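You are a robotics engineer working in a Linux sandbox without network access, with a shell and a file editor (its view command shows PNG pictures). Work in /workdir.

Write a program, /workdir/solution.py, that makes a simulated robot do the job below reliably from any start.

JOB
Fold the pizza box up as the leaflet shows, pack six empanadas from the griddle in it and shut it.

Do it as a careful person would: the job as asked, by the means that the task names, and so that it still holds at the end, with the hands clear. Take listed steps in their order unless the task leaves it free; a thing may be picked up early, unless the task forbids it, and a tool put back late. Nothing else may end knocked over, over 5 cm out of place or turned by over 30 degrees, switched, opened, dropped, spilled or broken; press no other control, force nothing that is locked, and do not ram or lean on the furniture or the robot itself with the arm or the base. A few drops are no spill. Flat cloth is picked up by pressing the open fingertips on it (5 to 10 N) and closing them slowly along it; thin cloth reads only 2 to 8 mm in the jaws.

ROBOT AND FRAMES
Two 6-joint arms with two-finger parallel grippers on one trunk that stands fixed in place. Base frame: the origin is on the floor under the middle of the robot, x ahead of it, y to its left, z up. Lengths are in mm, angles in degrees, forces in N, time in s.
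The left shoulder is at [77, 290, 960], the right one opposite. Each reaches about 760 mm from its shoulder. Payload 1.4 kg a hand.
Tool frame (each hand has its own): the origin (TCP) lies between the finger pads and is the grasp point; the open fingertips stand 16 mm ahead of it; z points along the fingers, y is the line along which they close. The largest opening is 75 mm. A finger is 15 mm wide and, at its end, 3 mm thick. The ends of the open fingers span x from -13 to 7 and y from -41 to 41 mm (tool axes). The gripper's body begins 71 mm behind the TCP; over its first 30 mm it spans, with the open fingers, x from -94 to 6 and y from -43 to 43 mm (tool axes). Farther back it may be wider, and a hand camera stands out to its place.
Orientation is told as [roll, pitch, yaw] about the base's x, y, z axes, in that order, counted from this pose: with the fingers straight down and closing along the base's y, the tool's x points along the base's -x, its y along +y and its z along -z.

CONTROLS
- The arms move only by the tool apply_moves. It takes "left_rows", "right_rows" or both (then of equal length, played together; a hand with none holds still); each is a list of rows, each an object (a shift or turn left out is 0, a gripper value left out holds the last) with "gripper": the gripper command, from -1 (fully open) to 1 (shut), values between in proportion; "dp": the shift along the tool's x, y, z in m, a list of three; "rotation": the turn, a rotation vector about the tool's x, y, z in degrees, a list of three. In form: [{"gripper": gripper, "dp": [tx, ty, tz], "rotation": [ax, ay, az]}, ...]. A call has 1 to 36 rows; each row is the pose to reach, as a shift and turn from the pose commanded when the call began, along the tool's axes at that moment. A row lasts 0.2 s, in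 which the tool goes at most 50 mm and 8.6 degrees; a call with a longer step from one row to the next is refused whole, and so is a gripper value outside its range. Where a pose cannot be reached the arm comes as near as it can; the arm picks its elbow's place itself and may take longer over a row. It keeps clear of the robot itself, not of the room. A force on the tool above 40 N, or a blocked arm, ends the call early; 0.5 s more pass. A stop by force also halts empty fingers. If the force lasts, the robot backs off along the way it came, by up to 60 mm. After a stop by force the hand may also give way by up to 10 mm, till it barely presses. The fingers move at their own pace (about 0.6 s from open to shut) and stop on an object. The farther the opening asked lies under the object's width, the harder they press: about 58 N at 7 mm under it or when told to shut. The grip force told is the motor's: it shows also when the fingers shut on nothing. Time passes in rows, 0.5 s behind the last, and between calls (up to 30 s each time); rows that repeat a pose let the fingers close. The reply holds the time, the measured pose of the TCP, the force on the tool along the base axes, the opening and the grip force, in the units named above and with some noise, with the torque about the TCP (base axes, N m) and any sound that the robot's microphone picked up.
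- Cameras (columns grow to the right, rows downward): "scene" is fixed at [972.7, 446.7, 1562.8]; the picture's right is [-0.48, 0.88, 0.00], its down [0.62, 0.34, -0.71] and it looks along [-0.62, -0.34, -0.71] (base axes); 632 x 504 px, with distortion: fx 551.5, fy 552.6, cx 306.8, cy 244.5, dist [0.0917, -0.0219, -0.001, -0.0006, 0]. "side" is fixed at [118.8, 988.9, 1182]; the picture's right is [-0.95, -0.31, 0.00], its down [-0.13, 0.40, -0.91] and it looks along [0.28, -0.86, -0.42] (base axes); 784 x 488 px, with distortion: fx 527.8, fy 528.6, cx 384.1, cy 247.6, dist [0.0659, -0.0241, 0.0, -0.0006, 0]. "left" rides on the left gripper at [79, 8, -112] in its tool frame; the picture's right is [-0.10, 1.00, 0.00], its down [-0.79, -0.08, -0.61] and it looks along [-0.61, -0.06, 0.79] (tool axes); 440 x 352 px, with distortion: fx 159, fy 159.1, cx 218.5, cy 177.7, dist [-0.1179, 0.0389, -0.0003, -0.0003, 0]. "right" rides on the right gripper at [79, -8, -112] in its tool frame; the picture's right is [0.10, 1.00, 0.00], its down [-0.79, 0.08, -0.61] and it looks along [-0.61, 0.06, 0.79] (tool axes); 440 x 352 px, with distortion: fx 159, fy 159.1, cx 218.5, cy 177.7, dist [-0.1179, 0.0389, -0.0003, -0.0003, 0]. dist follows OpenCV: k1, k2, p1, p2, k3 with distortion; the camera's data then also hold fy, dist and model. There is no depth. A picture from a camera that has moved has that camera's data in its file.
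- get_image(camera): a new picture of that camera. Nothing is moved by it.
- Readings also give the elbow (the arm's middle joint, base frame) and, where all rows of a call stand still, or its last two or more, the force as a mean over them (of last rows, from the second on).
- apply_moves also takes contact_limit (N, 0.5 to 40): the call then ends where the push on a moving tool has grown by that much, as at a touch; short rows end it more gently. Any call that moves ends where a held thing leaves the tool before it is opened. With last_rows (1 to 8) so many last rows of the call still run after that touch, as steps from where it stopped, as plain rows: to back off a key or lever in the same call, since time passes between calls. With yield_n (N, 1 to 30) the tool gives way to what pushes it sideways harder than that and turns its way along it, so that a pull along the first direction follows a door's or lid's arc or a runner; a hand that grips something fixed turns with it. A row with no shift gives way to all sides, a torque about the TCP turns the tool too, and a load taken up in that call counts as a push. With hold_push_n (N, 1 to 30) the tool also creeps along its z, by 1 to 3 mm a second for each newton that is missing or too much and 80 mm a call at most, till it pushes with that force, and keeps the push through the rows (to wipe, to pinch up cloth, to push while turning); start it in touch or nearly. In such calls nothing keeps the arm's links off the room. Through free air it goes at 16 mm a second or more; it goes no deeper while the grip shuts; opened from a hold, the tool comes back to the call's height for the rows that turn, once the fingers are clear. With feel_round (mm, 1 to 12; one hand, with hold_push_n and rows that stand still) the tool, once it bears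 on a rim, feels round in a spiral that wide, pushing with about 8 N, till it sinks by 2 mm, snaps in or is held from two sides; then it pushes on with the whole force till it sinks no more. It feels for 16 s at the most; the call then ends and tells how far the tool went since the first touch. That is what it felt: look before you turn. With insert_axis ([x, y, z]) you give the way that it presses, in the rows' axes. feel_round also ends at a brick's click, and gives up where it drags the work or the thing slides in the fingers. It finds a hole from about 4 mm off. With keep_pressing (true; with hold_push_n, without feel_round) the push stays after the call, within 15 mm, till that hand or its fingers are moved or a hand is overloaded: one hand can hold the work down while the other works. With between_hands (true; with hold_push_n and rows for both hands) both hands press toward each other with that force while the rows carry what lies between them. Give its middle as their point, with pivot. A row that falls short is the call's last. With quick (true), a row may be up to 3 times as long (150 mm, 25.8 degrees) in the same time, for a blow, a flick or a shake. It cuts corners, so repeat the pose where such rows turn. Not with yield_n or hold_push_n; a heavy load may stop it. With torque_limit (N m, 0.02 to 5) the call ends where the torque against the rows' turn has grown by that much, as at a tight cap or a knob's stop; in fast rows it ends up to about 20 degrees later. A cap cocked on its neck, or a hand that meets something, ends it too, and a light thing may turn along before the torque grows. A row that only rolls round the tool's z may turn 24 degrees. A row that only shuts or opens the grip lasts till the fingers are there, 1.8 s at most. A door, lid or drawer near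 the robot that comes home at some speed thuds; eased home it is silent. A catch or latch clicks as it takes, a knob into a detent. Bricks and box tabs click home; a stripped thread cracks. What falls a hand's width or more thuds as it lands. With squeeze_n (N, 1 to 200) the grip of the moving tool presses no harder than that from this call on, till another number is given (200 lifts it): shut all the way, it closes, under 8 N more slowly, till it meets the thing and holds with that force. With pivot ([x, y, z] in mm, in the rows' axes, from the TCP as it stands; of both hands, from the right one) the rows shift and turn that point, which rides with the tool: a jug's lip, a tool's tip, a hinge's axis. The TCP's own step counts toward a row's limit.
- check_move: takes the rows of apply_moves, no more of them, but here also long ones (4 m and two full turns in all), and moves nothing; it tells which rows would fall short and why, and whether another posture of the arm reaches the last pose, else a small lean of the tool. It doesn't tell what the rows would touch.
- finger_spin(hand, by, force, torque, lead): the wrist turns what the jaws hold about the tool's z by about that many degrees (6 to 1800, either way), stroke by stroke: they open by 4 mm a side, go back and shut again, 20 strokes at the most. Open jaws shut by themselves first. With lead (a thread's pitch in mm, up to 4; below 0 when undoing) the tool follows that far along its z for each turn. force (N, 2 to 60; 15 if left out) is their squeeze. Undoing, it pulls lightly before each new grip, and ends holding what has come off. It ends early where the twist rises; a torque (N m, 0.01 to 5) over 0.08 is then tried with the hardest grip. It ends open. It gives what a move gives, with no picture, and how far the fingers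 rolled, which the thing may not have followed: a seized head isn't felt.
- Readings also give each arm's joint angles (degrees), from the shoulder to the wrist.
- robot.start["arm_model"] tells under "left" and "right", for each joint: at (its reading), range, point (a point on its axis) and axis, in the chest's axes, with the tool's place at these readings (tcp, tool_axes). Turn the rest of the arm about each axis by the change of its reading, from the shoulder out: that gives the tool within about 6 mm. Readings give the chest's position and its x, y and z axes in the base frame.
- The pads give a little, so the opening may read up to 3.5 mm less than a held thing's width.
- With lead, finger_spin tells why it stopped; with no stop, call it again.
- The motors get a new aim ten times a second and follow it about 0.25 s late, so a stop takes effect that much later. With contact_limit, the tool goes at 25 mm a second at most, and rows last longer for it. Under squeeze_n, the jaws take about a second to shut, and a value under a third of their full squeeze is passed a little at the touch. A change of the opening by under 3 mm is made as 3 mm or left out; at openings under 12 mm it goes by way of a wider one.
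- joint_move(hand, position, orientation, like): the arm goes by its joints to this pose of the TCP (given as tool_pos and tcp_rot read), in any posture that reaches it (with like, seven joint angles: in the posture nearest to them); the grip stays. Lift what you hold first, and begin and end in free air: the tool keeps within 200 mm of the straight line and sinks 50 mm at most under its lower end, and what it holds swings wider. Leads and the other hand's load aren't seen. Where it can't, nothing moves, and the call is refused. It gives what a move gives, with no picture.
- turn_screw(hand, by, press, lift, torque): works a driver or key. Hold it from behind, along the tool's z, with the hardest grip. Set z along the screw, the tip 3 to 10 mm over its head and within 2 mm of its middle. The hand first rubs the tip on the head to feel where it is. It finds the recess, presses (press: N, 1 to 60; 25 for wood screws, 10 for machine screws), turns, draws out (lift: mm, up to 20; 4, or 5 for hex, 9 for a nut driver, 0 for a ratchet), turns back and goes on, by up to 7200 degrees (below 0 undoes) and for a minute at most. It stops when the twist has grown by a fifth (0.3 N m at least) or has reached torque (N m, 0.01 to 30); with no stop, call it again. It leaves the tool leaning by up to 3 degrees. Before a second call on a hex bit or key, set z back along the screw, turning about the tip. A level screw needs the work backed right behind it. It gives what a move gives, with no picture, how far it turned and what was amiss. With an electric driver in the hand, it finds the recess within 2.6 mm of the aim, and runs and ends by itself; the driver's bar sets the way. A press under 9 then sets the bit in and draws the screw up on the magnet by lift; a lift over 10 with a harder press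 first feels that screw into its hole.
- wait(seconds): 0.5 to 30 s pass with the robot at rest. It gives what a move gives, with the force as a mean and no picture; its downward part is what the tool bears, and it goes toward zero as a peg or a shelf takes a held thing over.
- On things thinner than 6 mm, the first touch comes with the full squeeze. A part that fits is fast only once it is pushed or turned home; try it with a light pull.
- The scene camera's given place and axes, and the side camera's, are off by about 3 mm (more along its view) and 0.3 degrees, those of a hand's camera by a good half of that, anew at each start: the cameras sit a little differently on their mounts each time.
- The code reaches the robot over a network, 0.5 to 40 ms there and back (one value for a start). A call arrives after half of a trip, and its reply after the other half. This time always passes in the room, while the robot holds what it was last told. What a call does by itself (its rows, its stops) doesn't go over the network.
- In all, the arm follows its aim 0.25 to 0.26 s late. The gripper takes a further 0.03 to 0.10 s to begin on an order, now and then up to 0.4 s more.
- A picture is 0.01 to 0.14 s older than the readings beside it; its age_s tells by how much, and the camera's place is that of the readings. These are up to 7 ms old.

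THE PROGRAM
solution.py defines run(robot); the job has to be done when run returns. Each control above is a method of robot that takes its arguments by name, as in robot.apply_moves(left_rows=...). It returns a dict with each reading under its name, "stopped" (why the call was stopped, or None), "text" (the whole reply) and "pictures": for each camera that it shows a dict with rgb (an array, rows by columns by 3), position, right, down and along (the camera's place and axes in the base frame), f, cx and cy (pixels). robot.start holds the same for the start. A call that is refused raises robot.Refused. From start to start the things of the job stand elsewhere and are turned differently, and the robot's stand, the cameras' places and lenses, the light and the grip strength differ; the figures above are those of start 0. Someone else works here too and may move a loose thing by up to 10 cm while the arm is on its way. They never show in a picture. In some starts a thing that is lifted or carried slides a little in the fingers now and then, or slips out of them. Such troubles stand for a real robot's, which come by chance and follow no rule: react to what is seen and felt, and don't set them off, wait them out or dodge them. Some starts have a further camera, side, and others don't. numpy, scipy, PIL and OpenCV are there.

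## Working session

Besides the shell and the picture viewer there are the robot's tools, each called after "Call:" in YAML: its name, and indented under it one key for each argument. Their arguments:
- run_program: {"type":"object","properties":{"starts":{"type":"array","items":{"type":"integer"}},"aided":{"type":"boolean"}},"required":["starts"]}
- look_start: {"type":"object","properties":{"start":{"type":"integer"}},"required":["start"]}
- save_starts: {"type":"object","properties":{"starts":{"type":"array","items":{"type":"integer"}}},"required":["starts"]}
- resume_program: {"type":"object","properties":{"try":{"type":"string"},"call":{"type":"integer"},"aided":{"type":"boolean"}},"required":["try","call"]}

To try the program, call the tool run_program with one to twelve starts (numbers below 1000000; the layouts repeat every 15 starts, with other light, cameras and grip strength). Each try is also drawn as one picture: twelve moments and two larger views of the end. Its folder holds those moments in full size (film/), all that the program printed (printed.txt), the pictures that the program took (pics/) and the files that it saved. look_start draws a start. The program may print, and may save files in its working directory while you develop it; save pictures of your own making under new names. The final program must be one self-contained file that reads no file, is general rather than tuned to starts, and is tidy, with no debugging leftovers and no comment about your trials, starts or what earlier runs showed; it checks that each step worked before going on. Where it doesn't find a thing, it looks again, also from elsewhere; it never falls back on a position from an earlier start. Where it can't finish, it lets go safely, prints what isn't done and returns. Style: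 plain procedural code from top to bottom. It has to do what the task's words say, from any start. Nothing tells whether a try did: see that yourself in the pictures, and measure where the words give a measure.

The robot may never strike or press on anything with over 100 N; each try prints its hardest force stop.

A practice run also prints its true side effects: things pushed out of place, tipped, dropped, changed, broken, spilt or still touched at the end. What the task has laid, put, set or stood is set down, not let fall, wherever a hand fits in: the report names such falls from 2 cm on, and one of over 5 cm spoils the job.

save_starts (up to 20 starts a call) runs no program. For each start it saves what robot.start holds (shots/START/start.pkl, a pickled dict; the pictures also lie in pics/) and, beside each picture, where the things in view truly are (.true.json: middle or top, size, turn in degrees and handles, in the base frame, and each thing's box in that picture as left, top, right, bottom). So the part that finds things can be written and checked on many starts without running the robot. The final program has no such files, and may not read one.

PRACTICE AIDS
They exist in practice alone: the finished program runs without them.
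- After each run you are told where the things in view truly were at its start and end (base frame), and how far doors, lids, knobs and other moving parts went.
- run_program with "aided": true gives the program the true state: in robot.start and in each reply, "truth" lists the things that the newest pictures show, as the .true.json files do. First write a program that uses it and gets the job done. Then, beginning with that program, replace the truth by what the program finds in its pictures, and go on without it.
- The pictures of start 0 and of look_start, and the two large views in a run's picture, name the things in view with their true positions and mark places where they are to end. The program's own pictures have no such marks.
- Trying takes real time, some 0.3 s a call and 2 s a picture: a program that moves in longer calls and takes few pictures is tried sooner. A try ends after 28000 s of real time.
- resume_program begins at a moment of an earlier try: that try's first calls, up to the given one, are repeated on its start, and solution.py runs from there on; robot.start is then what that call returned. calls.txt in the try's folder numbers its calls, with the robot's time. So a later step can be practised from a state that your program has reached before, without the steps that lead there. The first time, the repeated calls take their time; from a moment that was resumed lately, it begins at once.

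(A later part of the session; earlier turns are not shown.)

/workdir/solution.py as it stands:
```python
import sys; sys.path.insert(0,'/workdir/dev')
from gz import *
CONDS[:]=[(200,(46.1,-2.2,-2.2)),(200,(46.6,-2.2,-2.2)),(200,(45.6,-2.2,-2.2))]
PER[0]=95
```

```bash
cd /workdir && ls && cat src/h_pack.py
```

```text
__pycache__
build
dev
dry
ed.py
lg
main.py
pics
runs
shots
sm
solution.py
src
start0


# ---------------------------------------------------------------- finding the empanadas

EMPANADA = np.array(  # its hull: the crimped rim and the dome, the straight side toward -y
    [(39 * cos(t), -15 + 37 * sin(t), z) for t in range(-9, 190, 9) for z in (11, 16)] +
    [(a * cos(t), -4 + b * sin(t), z) for a, b, z in ((38.5, 17.5, 13), (35, 15, 22), (24.5, 9, 29)) for t in range(0, 360, 15)])


def slopes(layer, half):
    """At each cell the direction in which the layer rises, fading where it rises by less than half."""
    gx, gy = (cv2.Sobel(layer, cv2.CV_32F, k, 1 - k) / 8 for k in (0, 1))
    return np.array([gx, gy]) / np.sqrt(gx * gx + gy * gy + half ** 2)


def spot_empanadas(shot, centre, reach, cell=2.5):
    """Match an empanada's golden outline all over this square. Returns score, x, y and heading of each match."""
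    line, n = np.arange(-reach - 66, reach + 66.1, cell), int(60 / cell)
    grid = np.stack(np.meshgrid(line, line, indexing='ij'), -1) + centre[:2]
    rgb, shown = from_above(shot, 'rgb', 12, grid)
    shown = cv2.erode(shown.astype(np.float32), np.ones((5, 5)))
    gold = cv2.GaussianBlur(rgb[..., 0] - rgb[..., 2], None, 1.2 / cell)
    fields, gold = shown * slopes(gold, 4 * cell), shown * np.clip((gold - 40) / 45, 0, 1)
    eye = camera_of(shot, S['x'])[0]
    slant = (centre[:2] - eye[:2]) / (eye[2] - S['x'][2] - 20)
    headings, scores = np.arange(0, 360, 6), []
    for heading in headings:
        points = EMPANADA @ rz(heading).T
        hull = cv2.convexHull(np.rint(((points[:, :2] + slant * (points[:, 2:] - 12)) / cell + n) * 16).astype(np.int32))
        inside = cv2.fillConvexPoly(np.zeros((2 * n + 1,) * 2, np.uint8), hull[:, 0, ::-1].copy(), 255, cv2.LINE_AA, 4)
        inside = cv2.GaussianBlur(inside.astype(np.float32), None, 1 / cell)
        kernels = slopes(inside, 90)
        match = sum(cv2.filter2D(field, -1, kernel) for field, kernel in zip(fields, kernels)) / np.hypot(*kernels).sum()
        gap = cell * cv2.distanceTransform((inside < 128).astype(np.uint8), cv2.DIST_L2, 5)
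        ring = (abs(gap - 7) < 2.5).astype(np.float32)
        within, around = (cv2.filter2D(gold, -1, part / part.sum()) for part in (inside, ring))
        scores.append(match * np.maximum(0, within - 1.5 * around))
    scores, found = np.array(scores), []
    best = scores.max(0) * (abs(grid - centre[:2]).max(-1) <= reach)
    while best.max() > .2:
        i, j = np.unravel_index(best.argmax(), best.shape)
        near = scores[:, i - 1:i + 2, j - 1:j + 2]
        weight = np.maximum(0, near - .92 * near.max()) * (cos(headings - headings[near[:, 1, 1].argmax()]) > .8)[:, None, None]
        x, y = np.tensordot(weight.sum(0), grid[i - 1:i + 2, j - 1:j + 2], 2) / weight.sum()
        heading = atan(weight.sum((1, 2)) @ sin(headings), weight.sum((1, 2)) @ cos(headings))
        found.append(vec(best[i, j], x, y, heading))
        best[np.linalg.norm((grid - (x, y)) @ rz(heading)[:2, :2] / (62, 36), axis=-1) < 1] = 0
    return found


def look_closely(e, view):
    """This empanada as seen from just above it, partly between the fingers. None if it is gone."""
    travel('right', view)
    shot = snap('right')
    shot['clear'][3:-3, 3:-3] = 1
    return next((other for other in spot_empanadas(shot, e[1:3], 40) if np.linalg.norm(other[1:3] - e[1:3]) < 15), None)


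def empanadas_from(views, least=.3):
    """What the right hand sees from these places, each with the middle of the square to search."""
    found = []
    for view, centre, reach in views:
        travel('right', view)
        found += [e for e in spot_empanadas(snap('right'), centre, reach) if e[0] > least]
    found.sort(key=lambda e: -e[0])
    return [e for i, e in enumerate(found) if all(np.linalg.norm(e[1:3] - better[1:3]) > 30 for better in found[:i])]


def views_over_griddle(y):
    for x, z, pitch, middle in ((350, 200, -3, 270), (470, 200, -20, 470), (560, 170, -36, 620)):
        views = [in_room((x - nearer, y, S['x'][2] + z), ori(0, 0, pitch), 75) for nearer in range(0, 201, 20)]
        yield next((view for view in views if reaches('right', view, spare=-4)), views[-1]), vec(middle, y), 220


def place_in_box(e):
    return to_box(vec(*e[1:3], S['x'][2]))[:2]


# ---------------------------------------------------------------- packing

SLOTS = [vec(u, v) for u in (-45, 45) for v in (-49, .5, 50)]
GRIP_HEIGHT, OVER_WALLS = 9, 66
OVER_BOX = at((-15, -10, 170), ori(5, 0, -17), 75)


def grip_for(e):
    """The fingertips' place in the box frame, the tool's heading and its pitch for taking this empanada."""
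    P = vec(*place_in_box(e), GRIP_HEIGHT)

    def spare(heading, pitch):
        R = ori(heading, 0, pitch)
        camera = S['x'][:3] + box_frame()[1] @ (P + R @ (CAMERA - (0, 0, TIP)))
        return min(camera[0] - 180, *(room(joints_for('right', at(P + z * UP, R))[0]) for z in (0, OVER_WALLS)))

    grips = [(heading, pitch) for pitch in (-30, -33, -22, -14, -6, 2, 9, 15) for heading in e[3] - S['x'][3] + vec(0, 180)]
    return (P, *max(grips, key=lambda grip: min(spare(*grip), 18)))


def within_reach(e):
    P, heading, pitch = grip_for(e)
    R = ori(heading, 0, pitch)
    return reaches('right', at(P, R), spare=12) and reaches('right', at(P + 100 * UP, R), spare=-4)


def draw_nearer(e, spots):
    """Lay the shut fingers lightly on the empanada's far side and draw it toward the nearest of these free spots."""
    shoulder = SHOULDER['right'][:2]
    goal = min(spots or [e[1:3] + 50 * unit(shoulder - e[1:3])], key=lambda spot: np.linalg.norm(spot - shoulder))
    pull = unit(goal - e[1:3])

    def raking(s, z, force=0):
        P = to_box(vec(*(e[1:3] + (s - 14) * pull), S['x'][2] + z))
        away = unit((P - to_box(SHOULDER['right'])) * (1, 1, 0))
        for effort in range(40, 141, 2):  # lean more and more, and then stay short
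            R = leaning('right', P, min(62, effort), atan(away[1], away[0]) - 90)
            way = at(P - max(0, effort - 62) * away, R, 0, push=force * DOWN)
            if reaches('right', way, spare=12):
                return way
        raise Trouble('an empanada is out of reach')

    path = np.linspace(0, min(130, np.linalg.norm(goal - e[1:3])), 6)
    travel('right', raking(0, 100), squeeze_n=200)
    move('right', raking(0, 50), raking(0, 36), raking(0, 30), raking(0, 27), raking(0, 26, 2), step=20)
    move('right', *[raking(s, 26, 2) for s in path], raking(path[-1] - 5, 45), raking(path[-1], 100), step=10)


def gap_beside(e, others):
    """The room for a finger between this empanada and its nearest neighbour."""
    apart = [abs((other[1:3] - e[1:3]) @ rz(e[3])[:2, :2]) for other in others if other is not e]
    return min([40] + [across - 43 for along, across in apart if along < 55])


def holding():
    return S['reply']['right_grasp_force'] > 1.2


def close_gently():
    """Close to just under the empanada's width, short of a squeeze that would dent it. The jaws
    shut in 3 mm steps and end most gently after a run-up of 11 mm, begun from an opening move."""
    for i, width in enumerate((41, 41, 41, 40.2, 39.4, 38.4, 37.2)):
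        for ask in (47, width + 11, width)[i > 0:]:
            call('apply_moves', right_rows=[dict(gripper=1 - ask / 37.5)], squeeze_n=7.9)
        dwell(.5)
        if S['reply']['right_grasp_force'] > (2.8 if i < 2 else 2.2):
            return
    raise Trouble('the jaws found no empanada')


def carry_to(P, R):
    """Lift the empanada just over the walls, take it to this place and set it down."""
    here = at(tip_of('right'), box_frame()[1].T @ true_pose('right', *read_pose('right'))[1])
    rise = GRIP_HEIGHT + OVER_WALLS - here['tip'][2]
    move('right', *[dict(here, tip=here['tip'] + share * rise * UP) for share in (.05, .2, 1)], step=20, carry_on=holding)
    travel('right', at(P + OVER_WALLS * UP, R), carry_on=holding)
    move('right', at(P + 8 * UP, R), at(P + 3 * UP, R), at(P, R), step=12, carry_on=holding)
    move('right', *[at(P, R, 52)] * 3, at(P + 100 * UP, R, 52), step=15)


def pack_one(e, slot, w):
    """Go down to the empanada, looking again on the way, and put it in the slot. False if it is gone."""
    P, heading, pitch = grip_for(e)
    travel('right', at(P + 100 * UP, ori(heading, 0, pitch), w), squeeze_n=7.9)
    trail = np.zeros(3)
    for height in (OVER_WALLS, 36):
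        view = at(P + height * UP - trail, ori(heading, 0, pitch), w)
        e = look_closely(e, view)
        if e is None:
            return False
        trail = tip_of('right') - view['tip']
        P, heading = vec(*place_in_box(e), GRIP_HEIGHT), heading + (e[3] - S['x'][3] - heading + 90) % 180 - 90
    R = ori(heading, 0, pitch)
    move('right', *[at(P + height * UP - trail, R, w) for height in (30, 20, 10, 4, 0)])
    close_gently()
    while pitch > -30 and (pitch > -10 and slot[0] > 0 or not reaches('right', at((*slot, 75), ori(0, 0, pitch)), spare=15)):
        pitch -= 2
    try:
        carry_to(vec(slot[0] - pitch / 12, slot[1], GRIP_HEIGHT), ori(0, 0, pitch))
    except Trouble:
        if holding():
            take_aim('right', *read_pose('right'))
            carry_to(P, R)
        raise
    return True


def in_slot(e, slot):
    return (abs(place_in_box(e) - slot) < (17, 15)).all() and abs(sin(e[3] - S['x'][3])) < .45


def pack_place():
    return best_place(vec(388, 58, 3), vec(10, 15, 4), [(u, -120) for u in (-90, 0, 90)] + [(10, 515)])


def pack():
    """Fill the slots, the near column first. One that slipped inside the box is laid straight."""
    bring_to(pack_place(), (8, 10, 3))
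    park('left')
    lying, tried, tidied, y = [], S['tried'], 0, -200
    for attempt in range(30):
        look('right', [OVER_BOX], reach=14)
        packed = empanadas_from([(OVER_BOX, S['x'][:2], 75)])
        astray = [e for e in packed if not any(in_slot(e, slot) for slot in SLOTS)][:3 - tidied]
        if len(packed) >= 6 and not astray:
            return
        if not lying and not astray:
            lying = [e for e in empanadas_from(views_over_griddle(y), .37 - .006 * attempt) if abs(place_in_box(e)).max() > HALF]
            lying = sorted(lying[:6 - len(packed)], key=lambda e: e[1] + 400 * (gap_beside(e, lying) < 12) +
                           200 * sum(np.linalg.norm(e[1:3] - spot) < 20 for spot in tried) + 2000 * (not within_reach(e)))
            y = np.mean([e[2] for e in lying]) if lying else -200 + 90 * (-1) ** attempt
        if not lying and not astray:
            continue
        tidied += bool(astray)
        e, others = (astray[0], packed) if astray else (lying.pop(0), lying)
        taken = [place_in_box(other) for other in packed if other is not e]
        slot = max(SLOTS, key=lambda slot: min([1] + [(abs(p - slot) / (78, 40)).max() for p in taken]))
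        try:
            if not astray and not within_reach(e):
                draw_nearer(e, [spot for spot in tried if abs(place_in_box(vec(0, *spot))).max() > HALF])
                lying = []
                continue
            tried.append(e[1:3])
            if not pack_one(e, slot, np.clip(38 + gap_beside(e, others), 52, 62)):
                lying = []
        except Trouble:
            back_off()
            lying = []
    raise Trouble('not all six empanadas are in the box')
```

```bash
cd /workdir && cat dev/gz.py && cat dev/gs2.py && cat dev/w.py
```

```text
from w import *
import gy, collections
CONDS=[(14,(50,44,41)),(10,(50,44,41)),(14,(53,47,41)),(19,(50,44,41)),(14,(49.5,43.5,40.4)),(8.5,(52,41)),(14,(52,41)),(14,(50,44.5,40.8))]
BAD=collections.Counter(); PER=[70]
def g(w,sq):
    if w<0: w+=opening('right')
    call('apply_moves',right_rows=[dict(gripper=1-w/37.5)],squeeze_n=sq); return opening('right'),S['reply']['right_grasp_force']
def trial(P,R,heading,pitch,c,tag,jit):
    sq,seq=c
    try:
        if jit:
            d=np.random.uniform(-1,1,3)*(2,2,1.5); dh=np.random.uniform(-3,3)
            g(56,sq); move('right',*[at(P+d,ori(heading+dh,0,pitch),56)]*2)
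        for w in seq[:-1]: a=g(w,sq)
        t=S['reply']['clock']; b=g(seq[-1],sq); t=S['reply']['clock']-t; st=S['reply']['stopped']; dwell(.5)
        plog('RES',tag,'s%s'%sq,'_'.join(map(str,seq)),'%.1f > %.1f/%.1f > %.1f/%.1f T%.1f'%(a[0],*b,opening('right'),S['reply']['right_grasp_force'],t),'STOP' if st else '')
        return opening('right')<41.6 and S['reply']['right_grasp_force']<.9 or opening('right')<38.5
    except Trouble as e: plog('!!',e); take_aim('right',*read_pose('right'))
N=[0]
def one(e,k):
    w=55
    P, heading, pitch = grip_for(e)
    travel('right', at(P + 100 * UP, ori(heading, 0, pitch), w), squeeze_n=7.9)
    trail = np.zeros(3)
    for height in (OVER_WALLS, 36):
        view = at(P + height * UP - trail, ori(heading, 0, pitch), w)
        e = look_closely(e, view)
        if e is None: return
        trail = tip_of('right') - view['tip']
        P, heading = vec(*place_in_box(e), GRIP_HEIGHT), heading + (e[3] - S['x'][3] - heading + 90) % 180 - 90
    R = ori(heading, 0, pitch)
    move('right', *[at(P + height * UP - trail, R, w) for height in (30, 20, 10, 4, 0)])
    for i in range(PER[0]):
        live=[c for c in CONDS if BAD[c]<2]
        if not live: break
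        c=live[N[0]%len(live)]; N[0]+=1
        if trial(P-trail,R,heading,pitch,c,k,i%5==4): BAD[c]+=1; break

    g(55,7.9); move('right',at(P+100*UP,R,55))
gy.one=one
def run(robot):
    N[0]=int(robot.start['left_tool_pos'][0]*10)
    steps(robot,['find_blank','survey',gy.collect])
import glob,re,sys,collections,numpy as np
R=collections.defaultdict(list)
for run in sys.argv[1:]:
  for f in sorted(glob.glob('/workdir/runs/%s*/log.txt'%run)):
    for l in open(f):
        m=re.match(r'RES (\S+) (\S+) (\S+) (\S+) > (\S+)/(\S+) > (\S+)/(\S+) T(\S+) ?(STOP)?',l)
        if m: R[m[2],m[3]].append([float(x) for x in m.groups()[3:9]]+[bool(m[10]),int(f.split('start')[1].split('/')[0])])
for k,v in sorted(R.items()):
    v=np.array(v); bad=(v[:,3]<41.6)&(v[:,4]<.9)|(v[:,3]<38.5); g=v[~bad]
    print(*k,'n',len(v),'dents',bad.sum(),'end %.1f+-%.1f F %.1f+-%.1f st %d'%(g[:,3].mean(),g[:,3].std(),g[:,4].mean(),g[:,4].std(),v[:,6].sum()),'T',str(dict(sorted(collections.Counter(v[:,5].round(1).tolist()).items()))).replace(' ',''))
    if bad.any(): print('      ',*['%.1f>%.1f/%.1f>%.1f/%.1f T%.1f s%d #%d;'%(*x[:6],x[7],x[7]) for x in v[bad]][:4])
"dev wrapper: logging against the truth, saved shots, checkpoints"
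import sys,os,time,pickle,copy,traceback; sys.path[:0]=['/workdir']
import numpy as np, main
from main import *
np.set_printoptions(precision=1,suppress=True,linewidth=220)
LOG=open('log.txt','w',buffering=1); T0=time.time(); D=dict(n=0,truth={},prev={},shots=[],emp=[],grid=None)
def plog(*a): print(*a,file=LOG)
SHORT={'left side':'LS','right side':'RS','left front ear':'LFE','right front ear':'RFE','left back ear':'LBE','right back ear':'RBE','front wall':'FW','wall top':'WT','inner wall':'IW','back wall':'BW','lid':'LID','left lid wing':'LW','right lid wing':'RW','lid flap':'LF'}
def absorb(r):
    T=r.get('truth')
    if not T: return
    D['T']=T
    for t in T:
        if t['name']=='empanada' and D.get('emps'): D['truth']['e']=tuple(sorted((round(a['centre'][0]/4)*4,round(a['centre'][1]/4)*4,round(a['yaw']/5)*5) for a in T if a['name']=='empanada' and a['centre'][0]>500))
        if t['name']=='pizza box': D['truth']['box']=(*[round(a) for a in t['centre']],round(t['yaw']),round(t['tilt']))
        elif 'now' in t and t['name'][10:] in SHORT: D['truth'][SHORT[t['name'][10:]]]=int(round(t['now']))
def changes():
    s=' '.join('%s=%s'%(k,str(v).replace(' ','')) for k,v in D['truth'].items() if D['prev'].get(k,0)!=v); D['prev'].update(D['truth']); return s
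class Spy:
    def __init__(s,r): s.r=r; s.start=r.start; s.Refused=r.Refused
    def __getattr__(s,k):
        def f(**a):
            D['n']+=1; r=getattr(s.r,k)(**a); absorb(r)
            if k=='get_image': D['last']=D['n']; return r
            who=[fr.name for fr in traceback.extract_stack() if fr.filename.endswith(('main.py','solution.py','crx.py')) and fr.name not in('play','move','call','press_on','dwell','run')]
            line=[fr.lineno for fr in traceback.extract_stack() if fr.filename.endswith(('main.py','solution.py','crx.py')) and fr.name not in('play','move','call','press_on','dwell','travel')]
            old=S['reply']; S['reply']=r; t='%d %s:%s '%(D['n'],'/'.join(who[-2:]),line[-1] if line else '')
            for h in HANDS:
                if h+'_rows' in a:
                    q=inverse(h,*read_pose(h)); p,R,P,A=links(h,q); J=np.c_[np.cross(A,(p-P)/1000),A]
                    rw=a[h+'_rows'][-1]; p0,R0=S['aim'][h]; aim=(p0+R0@np.array(rw.get('dp',[0,0,0]))*1000,R0@turned(rw.get('rotation',[0,0,0])))
                    F=np.linalg.solve(J,SPRING*(inverse(h,*aim)-q))[:3]@box_frame()[1]; I=lambda x:str(np.round(x).astype(int).tolist()).replace(' ','')
                    t+='%s%s%s F%s w%.0f/%.0f '%(h[0],I(tip_of(h,-1)),I(tip_of(h,1)) if opening(h)>4 else '',I(F),opening(h),r[h+'_grasp_force'])
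            S['reply']=old
            extra=[l.replace('approached as far as the arm can','')[:150] for l in r['text'].split('\n') if l and not l.startswith(('stops so far','clock','left_','right_','chest','left joints','right joints'))]
            plog(('.' if 'travel' in who and not extra else '')+t+changes(),*extra); return r
        return f
def keep(): return {k:copy.deepcopy(v) for k,v in S.items() if k not in('robot','reply')}
def lean(r): return {k:v for k,v in r.items() if k not in('pictures','arm_model')}
_snap=main.snap
def snap(name):
    s=_snap(name); s['n']=D['last']
    D['shots'].append(dict(n=D['last'],name=name,pic={k:v for k,v in s['picture'].items() if k!='rgb'},reply=lean(S['reply']),x=S['x'].copy(),cov=S['cov'].astype(np.float64),truth=dict(D['truth']),T=D.get('T')))
    return s
main.snap=snap
_fit=main.fit
def fit(shot,*a,**k):
    r=_fit(shot,*a,**k); plog('.  fit',shot['name'],shot.get('n'),'%d/%d'%tuple(r),S['x'][:4]); return r
main.fit=fit
def report(tag=''):
    b=D['truth'].get('box'); x=S['x']
    plog('>> %s t%.0f/%.0f'%(tag,S['reply']['clock'],time.time()-T0),'box %.0f,%.0f,%.0f'%tuple(x[[0,1,3]]),'err',np.round(x[[0,1,3]]-np.array(b)[[0,1,3]]) if b else None,
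         ' '.join('%s %.0f(%s)'%(SHORT[n],angle(n),D['truth'].get(SHORT[n])) for n in CREASES if abs(angle(n)-D['truth'].get(SHORT[n],0))>3),changes())
def wrap(name,after=None):
    f=getattr(main,name)
    def g(*a,**k):
        if after is None: plog('==',name,*[x for x in a if isinstance(x,(str,int,float)) or (isinstance(x,np.ndarray) and x.size<4)],*[x['name'] for x in a if isinstance(x,dict) and 'name' in x],k or '')
        try: r=f(*a,**k)
        except Trouble as e: plog('!!',name,str(e)[:100]); raise
        if after: report('%s%s'%(name,'' if r is None or isinstance(r,(list,dict)) else ' -> %s'%(r,)))
        return r
    setattr(main,name,g)
for n in('look','calibrate','find_blank'):
    if hasattr(main,n): wrap(n,True)
for n in getattr(main,'__dict__').copy():
    if n in 'fold_front shut_lid grip_side drag bring_to crack raise_flap squeeze shove fold_ear sweep_ear hold nudge_left_side crease_front raise_front roll_front pinch_front seat_tabs pack_one draw_nearer lift_lid swing_lid tuck back_off'.split(): wrap(n)
def mark(name):
    plog('MARK',name,D['n']); pickle.dump(dict(S=keep(),D={k:D[k] for k in('n','truth','prev')}),open('mark_%s.pkl'%name,'wb'))
def start(robot,resume=None):
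    main.begin(Spy(robot)); absorb(robot.start)
    if resume and robot.start['clock']>1:
        import glob,re
        best=(1e9,)
        for f in glob.glob('/workdir/runs/%s*/log.txt'%resume):
            d=os.path.dirname(f); T={int(l.split()[0]):float(l.split()[1]) for l in open(d+'/calls.txt') if l[0].isdigit()}
            for name,n in re.findall(r'^MARK (\S+) (\d+)',open(f).read(),re.M):
                if int(n) in T:
                    m=pickle.load(open(d+'/mark_%s.pkl'%name,'rb'))
                    best=min(best,(abs(T[int(n)]-robot.start['clock'])+sum(np.linalg.norm(m['S']['aim'][h][0]-read_pose(h)[0]) for h in HANDS)/20,d,name,n))
        plog('RESUME',best); d=pickle.load(open(best[1]+'/mark_%s.pkl'%best[2],'rb')); S.update(d['S']); S.setdefault('unsure',[]); S.setdefault('worked',set(CREASES)); S.setdefault('tried',[]); D.update(d['D']); return best[2]
def finish():
    pickle.dump(D['shots'],open('shots.pkl','wb')); pickle.dump(keep(),open('state.pkl','wb')); report('END')
ALL='find_blank survey fold_sides to_work_place fold_ears fold_front fold_lid_flaps pack shut_lid'.split()
def steps(robot,names,resume=None):
    at_=start(robot,resume)
    if at_ in names: names=names[names.index(at_)+1:]
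    try:
        for n in names:
            main.persist(getattr(main,n)) if isinstance(n,str) else n()
            if isinstance(n,str): mark(n)
    except Exception as e:
        plog('!!!!',traceback.format_exc()[-600:] if not isinstance(e,Trouble) else e); print('FAILED',str(e)[:100])
    finish()
```

```bash
cd /workdir && cat src/c_motion.py && cat src/z_run.py && grep -n squeeze_n src/*.py
```

```text
# ---------------------------------------------------------------- moving

def at(tip, R, w=None, finger=0, ask=None, push=(0, 0, 0), other=(0, 0, 0)):
    """A waypoint in the box frame: this finger's tip (0: the middle) at opening w, bearing on what
    it touches with push, and the other finger with other. ask is the opening ordered, if not w."""
    return dict(tip=np.array(tip, float), R=R, w=w, finger=finger, ask=w if ask is None else ask,
                push=np.array(push, float), other=np.array(other, float))


def landing(way):
    """Waypoints that come down slowly onto this one, so that the touch is no blow."""
    return [dict(way, tip=way['tip'] + height * UP, push=0 * UP, other=0 * UP) for height in (15, 8, 4, 1, -2)] + [way]


def joints_for(hand, way):
    """The joint readings at a waypoint, and the lag that makes its forces."""
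    c, B = box_frame()
    R = B @ way['R']
    near, far = (R @ [0, s * way['finger'] * (way['w'] or 0) / 2, TIP] for s in (1, -1))
    q = inverse(hand, *reading_for(hand, c + B @ way['tip'] - near, R))
    push, other = B @ way['push'], B @ way['other']
    return q, lag_for(hand, q, push + other, (np.cross(near, push) + np.cross(far, other)) / 1000)


def reaches(hand, *ways, spare=2):
    """Whether the joints have some degrees to spare there, and the hand's camera stays off its shoulder."""
    for way in ways:
        q = joints_for(hand, way)[0]
        p, R = forward(hand, q)
        if room(q) <= spare or np.linalg.norm((p + R @ CAMERA - SHOULDER[hand])[:2]) < 120:
            return False
    return True


def aim_at(hand, way, extra):
    q, lag = joints_for(hand, way)
    if room(q) < -4:
        raise Trouble('out of reach of the %s arm' % hand)
    lag = lag + extra
    lag *= min(1, MOST_LAG / max(abs(lag).max(), 1e-6))
    return (*forward(hand, np.clip(q + lag, LOW, HIGH)), way['ask'])


def in_steps(start, aims, step, turn):
    rows, (p0, R0) = [], start
    for p, R, ask in aims:
        swing = turn_of(R0.T @ R)
        n = int(max(1, np.ceil(np.linalg.norm(p - p0) / step), np.ceil(np.linalg.norm(swing) / turn)))
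        rows += [(p0 + (p - p0) * i / n, R0 @ turned(swing * i / n), ask) for i in range(1, n + 1)]
        p0, R0 = p, R
    return rows


def row_from(start, p, R, ask):
    row = dict(dp=(start[1].T @ (p - start[0]) / 1000).tolist(), rotation=turn_of(start[1].T @ R).tolist())
    if ask is not None:
        row['gripper'] = float(np.clip(1 - ask / 37.5, -1, 1))
    return row


def call(control, **arguments):
    """Use a control of the robot. Returns why it stopped early, if it did."""
    try:
        reply = S['reply'] = getattr(S['robot'], control)(**arguments)
    except S['robot'].Refused as refusal:
        return 'refused: %s' % refusal
    S['clicks'] += sum(line.count('click') for line in reply['text'].split('\n') if 'heard' in line)
    return reply['stopped'] or ('a move fell short' if 'out of reach' in reply['text'] else None)


def take_aim(hand, p, R):
    """A stop leaves it unknown where a loaded hand is aimed, so give it its aim outright."""
    angles = Rotation.from_matrix(R @ FINGERS_DOWN).as_euler('xyz', degrees=True)
    for _ in range(3):
        if not call('joint_move', hand=hand, position=p.tolist(), orientation=angles.tolist(),
                    like=S['reply'][hand + '_joint angles']):
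            S['aim'][hand] = p, R
            return
    S['aim'][hand] = read_pose(hand)


def play(aims, step=30, turn=7, carry_on=lambda: True, **options):
    """Drive the hands through their aims. Card that slips from the pads stops a call: carry on."""
    paths = {hand: in_steps(S['aim'][hand], aims[hand], step, turn) for hand in aims}
    count, done, slips = max(map(len, paths.values())), 0, 0
    paths = {hand: path + path[-1:] * (count - len(path)) for hand, path in paths.items()}
    while done < count:
        rows = {hand + '_rows': [row_from(S['aim'][hand], *row) for row in path[done:done + 36]]
                for hand, path in paths.items()}
        stopped = call('apply_moves', **rows, **options)
        if not stopped:
            done = min(count, done + 36)
            S['aim'].update({hand: path[done - 1][:2] for hand, path in paths.items()})
        elif 'left the tool' in stopped and carry_on() and slips < 8:
            row = re.search(r'row (\d+)', stopped)
            slips, done = slips + 1, min(count, done + (int(row.group(1)) if row else 36)) - 1
            for hand in sorted(HANDS, key=paths.__contains__):
                take_aim(hand, *(paths[hand][done][:2] if hand in paths else S['aim'][hand]))
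        else:
            S['aim'].update({hand: read_pose(hand) for hand in HANDS})
            raise Trouble(stopped)


def move(hand, *ways, **options):
    play({hand: [aim_at(hand, way, 0) for way in ways]}, **options)


def press_on(hand, way, gain=.5, **options):
    """Move against a load of unknown size, adding the lag that earlier such moves have left."""
    play({hand: [aim_at(hand, way, S['lag'])]}, **options)
    behind = joints_for(hand, way)[0] - inverse(hand, *read_pose(hand))
    S['lag'] = np.clip(S['lag'] + gain * behind, -MOST_LAG, MOST_LAG)
    return tip_of(hand, way['finger']) - way['tip']


def set_jaws(hand, w):
    play({hand: [(*S['aim'][hand], w)]})


def dwell(seconds):
    call('wait', seconds=seconds)


def travel(hand, way, **options):
    """Go straight through free air, turning the hand the way round that its joints allow."""
    p0, R0 = S['aim'][hand]
    p1, R1, ask = aim_at(hand, way, 0)
    q0, q1, aims = inverse(hand, p0, R0), inverse(hand, p1, R1), []
    n = int(max(1, np.ceil(np.linalg.norm(p1 - p0) / 40), np.ceil(abs(q1 - q0).max() / 6.5)))
    for s in np.arange(1, n + 1) / n:
        q = inverse(hand, p0 + (p1 - p0) * s, forward(hand, q0 + (q1 - q0) * s)[1])
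        aims.append((*forward(hand, np.clip(q, LOW, HIGH)), ask))
    play({hand: aims + aims[-1:]}, step=48, turn=8.4, **options)


def travel_if_free(hand, way):
    """Go there as far as reach and the other arm allow."""
    try:
        if reaches(hand, way):
            travel(hand, way)
    except Trouble:
        take_aim(hand, *read_pose(hand))


def in_room(p, R, w=None, **more):
    """A waypoint given in the base frame."""
    return at(to_box(np.array(p, float)), box_frame()[1].T @ R, w, **more)


def leaning(hand, tip, lean, heading):
    """Tool axes in the box frame, the fingers leaning away from the shoulder to reach farther."""
    d = np.array(tip, float) - to_box(SHOULDER[hand])
    away = atan(d[1], d[0])
    return rz(away) @ ry(-lean) @ rz(heading - away) @ FINGERS_DOWN


def parked(hand):
    return in_room((270, -SIGN[hand] * 450, S['x'][2] + 230), ori(0, 0, -10), 75)


def park(hand):
    travel(hand, parked(hand))


def in_jaws(hand):
    """Whether the shut jaws hold card."""
    return 1 < opening(hand) < 8



# ---------------------------------------------------------------- the job

def begin(robot):
    S.clear()
    S.update(robot=robot, reply=robot.start, x=np.zeros(len(SPREAD)), cov=np.diag(SPREAD ** 2), clicks=0,
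             worked=set(), locked=[], unsure=[], tried=[], lag=np.zeros(6), seen=np.zeros(MAP_SIZE), bare=np.zeros(MAP_SIZE))
    S['aim'] = {hand: read_pose(hand) for hand in HANDS}
    S['x'][2] = ROUGH_TABLE


def persist(step):
    """Where a step goes wrong, take the hands away and go on with it from what is seen then."""
    for _ in range(3):
        try:
            return step()
        except Trouble:
            back_off()
            for hand in HANDS * 2:
                travel_if_free(hand, parked(hand))
    step()


def run(robot):
    begin(robot)
    steps = [(find_blank, 'finding the flat box'), (survey, 'looking over the table'), (fold_sides, 'folding up the sides'),
             (to_work_place, 'placing the box'), (fold_ears, 'folding in the ears'), (fold_front, 'locking the front wall'),
             (fold_lid_flaps, "folding up the lid's flaps"), (pack, 'packing the empanadas'), (shut_lid, 'shutting the lid')]
    for done, (step, _) in enumerate(steps):
        try:
            persist(step)
        except Trouble as trouble:
            back_off()
            print('Stopped: %s. Not done: %s.' % (trouble, ', '.join(name for _, name in steps[done:])))
            return
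    print('The box is folded, holds six empanadas and is shut.')
src/e_flaps.py:48:    travel('left', at(P + 70 * UP, R, 56), squeeze_n=30)
src/e_flaps.py:136:    travel('left', at(P + 67 * UP, rolled(f, 0), w, inner), squeeze_n=14 + 2 * effort)
src/e_flaps.py:164:    travel('left', at((*P[:2], 70), R, w, outer), squeeze_n=45)
src/e_flaps.py:192:    travel('left', at(P + 67 * UP, R, 75, inner), squeeze_n=14)
src/f_front.py:14:    travel(hand, at((u, v, 95), R, w), squeeze_n=200)
src/f_front.py:34:    travel(hand, at(start['tip'] + 70 * UP, R, 0), squeeze_n=200)
src/f_front.py:131:    travel('left', at(SIDE_GRIP + 75 * UP, ACROSS_SIDE, 50), squeeze_n=25)
src/f_front.py:156:    move('left', at(P, R, 3, ask=0, push=10 * DOWN), at(P, ry(-3) @ R, 3, ask=0, push=20 * DOWN), squeeze_n=200)
src/f_front.py:170:    travel('right', at(front(-128, 70), R, 0), squeeze_n=60)
src/f_front.py:194:    move('right', astride(29, 6, -3, 3), *[dict(astride(10, 6, 0, 0, 3), ask=0)] * 6, squeeze_n=200, step=8)
src/f_front.py:224:    travel('left', at((70, 0, 130), A, 0), squeeze_n=200)
src/h_pack.py:122:    travel('right', raking(0, 100), squeeze_n=200)
src/h_pack.py:142:            call('apply_moves', right_rows=[dict(gripper=1 - ask / 37.5)], squeeze_n=7.9)
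src/h_pack.py:162:    travel('right', at(P + 100 * UP, ori(heading, 0, pitch), w), squeeze_n=7.9)
src/i_lid.py:31:        move('left', over, behind, *[at((u, 94, 30), R, 0, push=(0, -1, 0))] * 2, behind, over, step=10, squeeze_n=200)
src/i_lid.py:37:    travel('right', at((0, -140, 110), R, 0), squeeze_n=200)
src/i_lid.py:54:    travel('left', dict(start, tip=start['tip'] - 70 * start['R'][:, 2]), squeeze_n=25)
src/i_lid.py:79:    travel('left', dict(start, tip=start['tip'] + (0, 75, 160)), squeeze_n=200)
src/i_lid.py:112:    travel('right', on_lid_top(30, 160, -5, off=65), squeeze_n=200)
```

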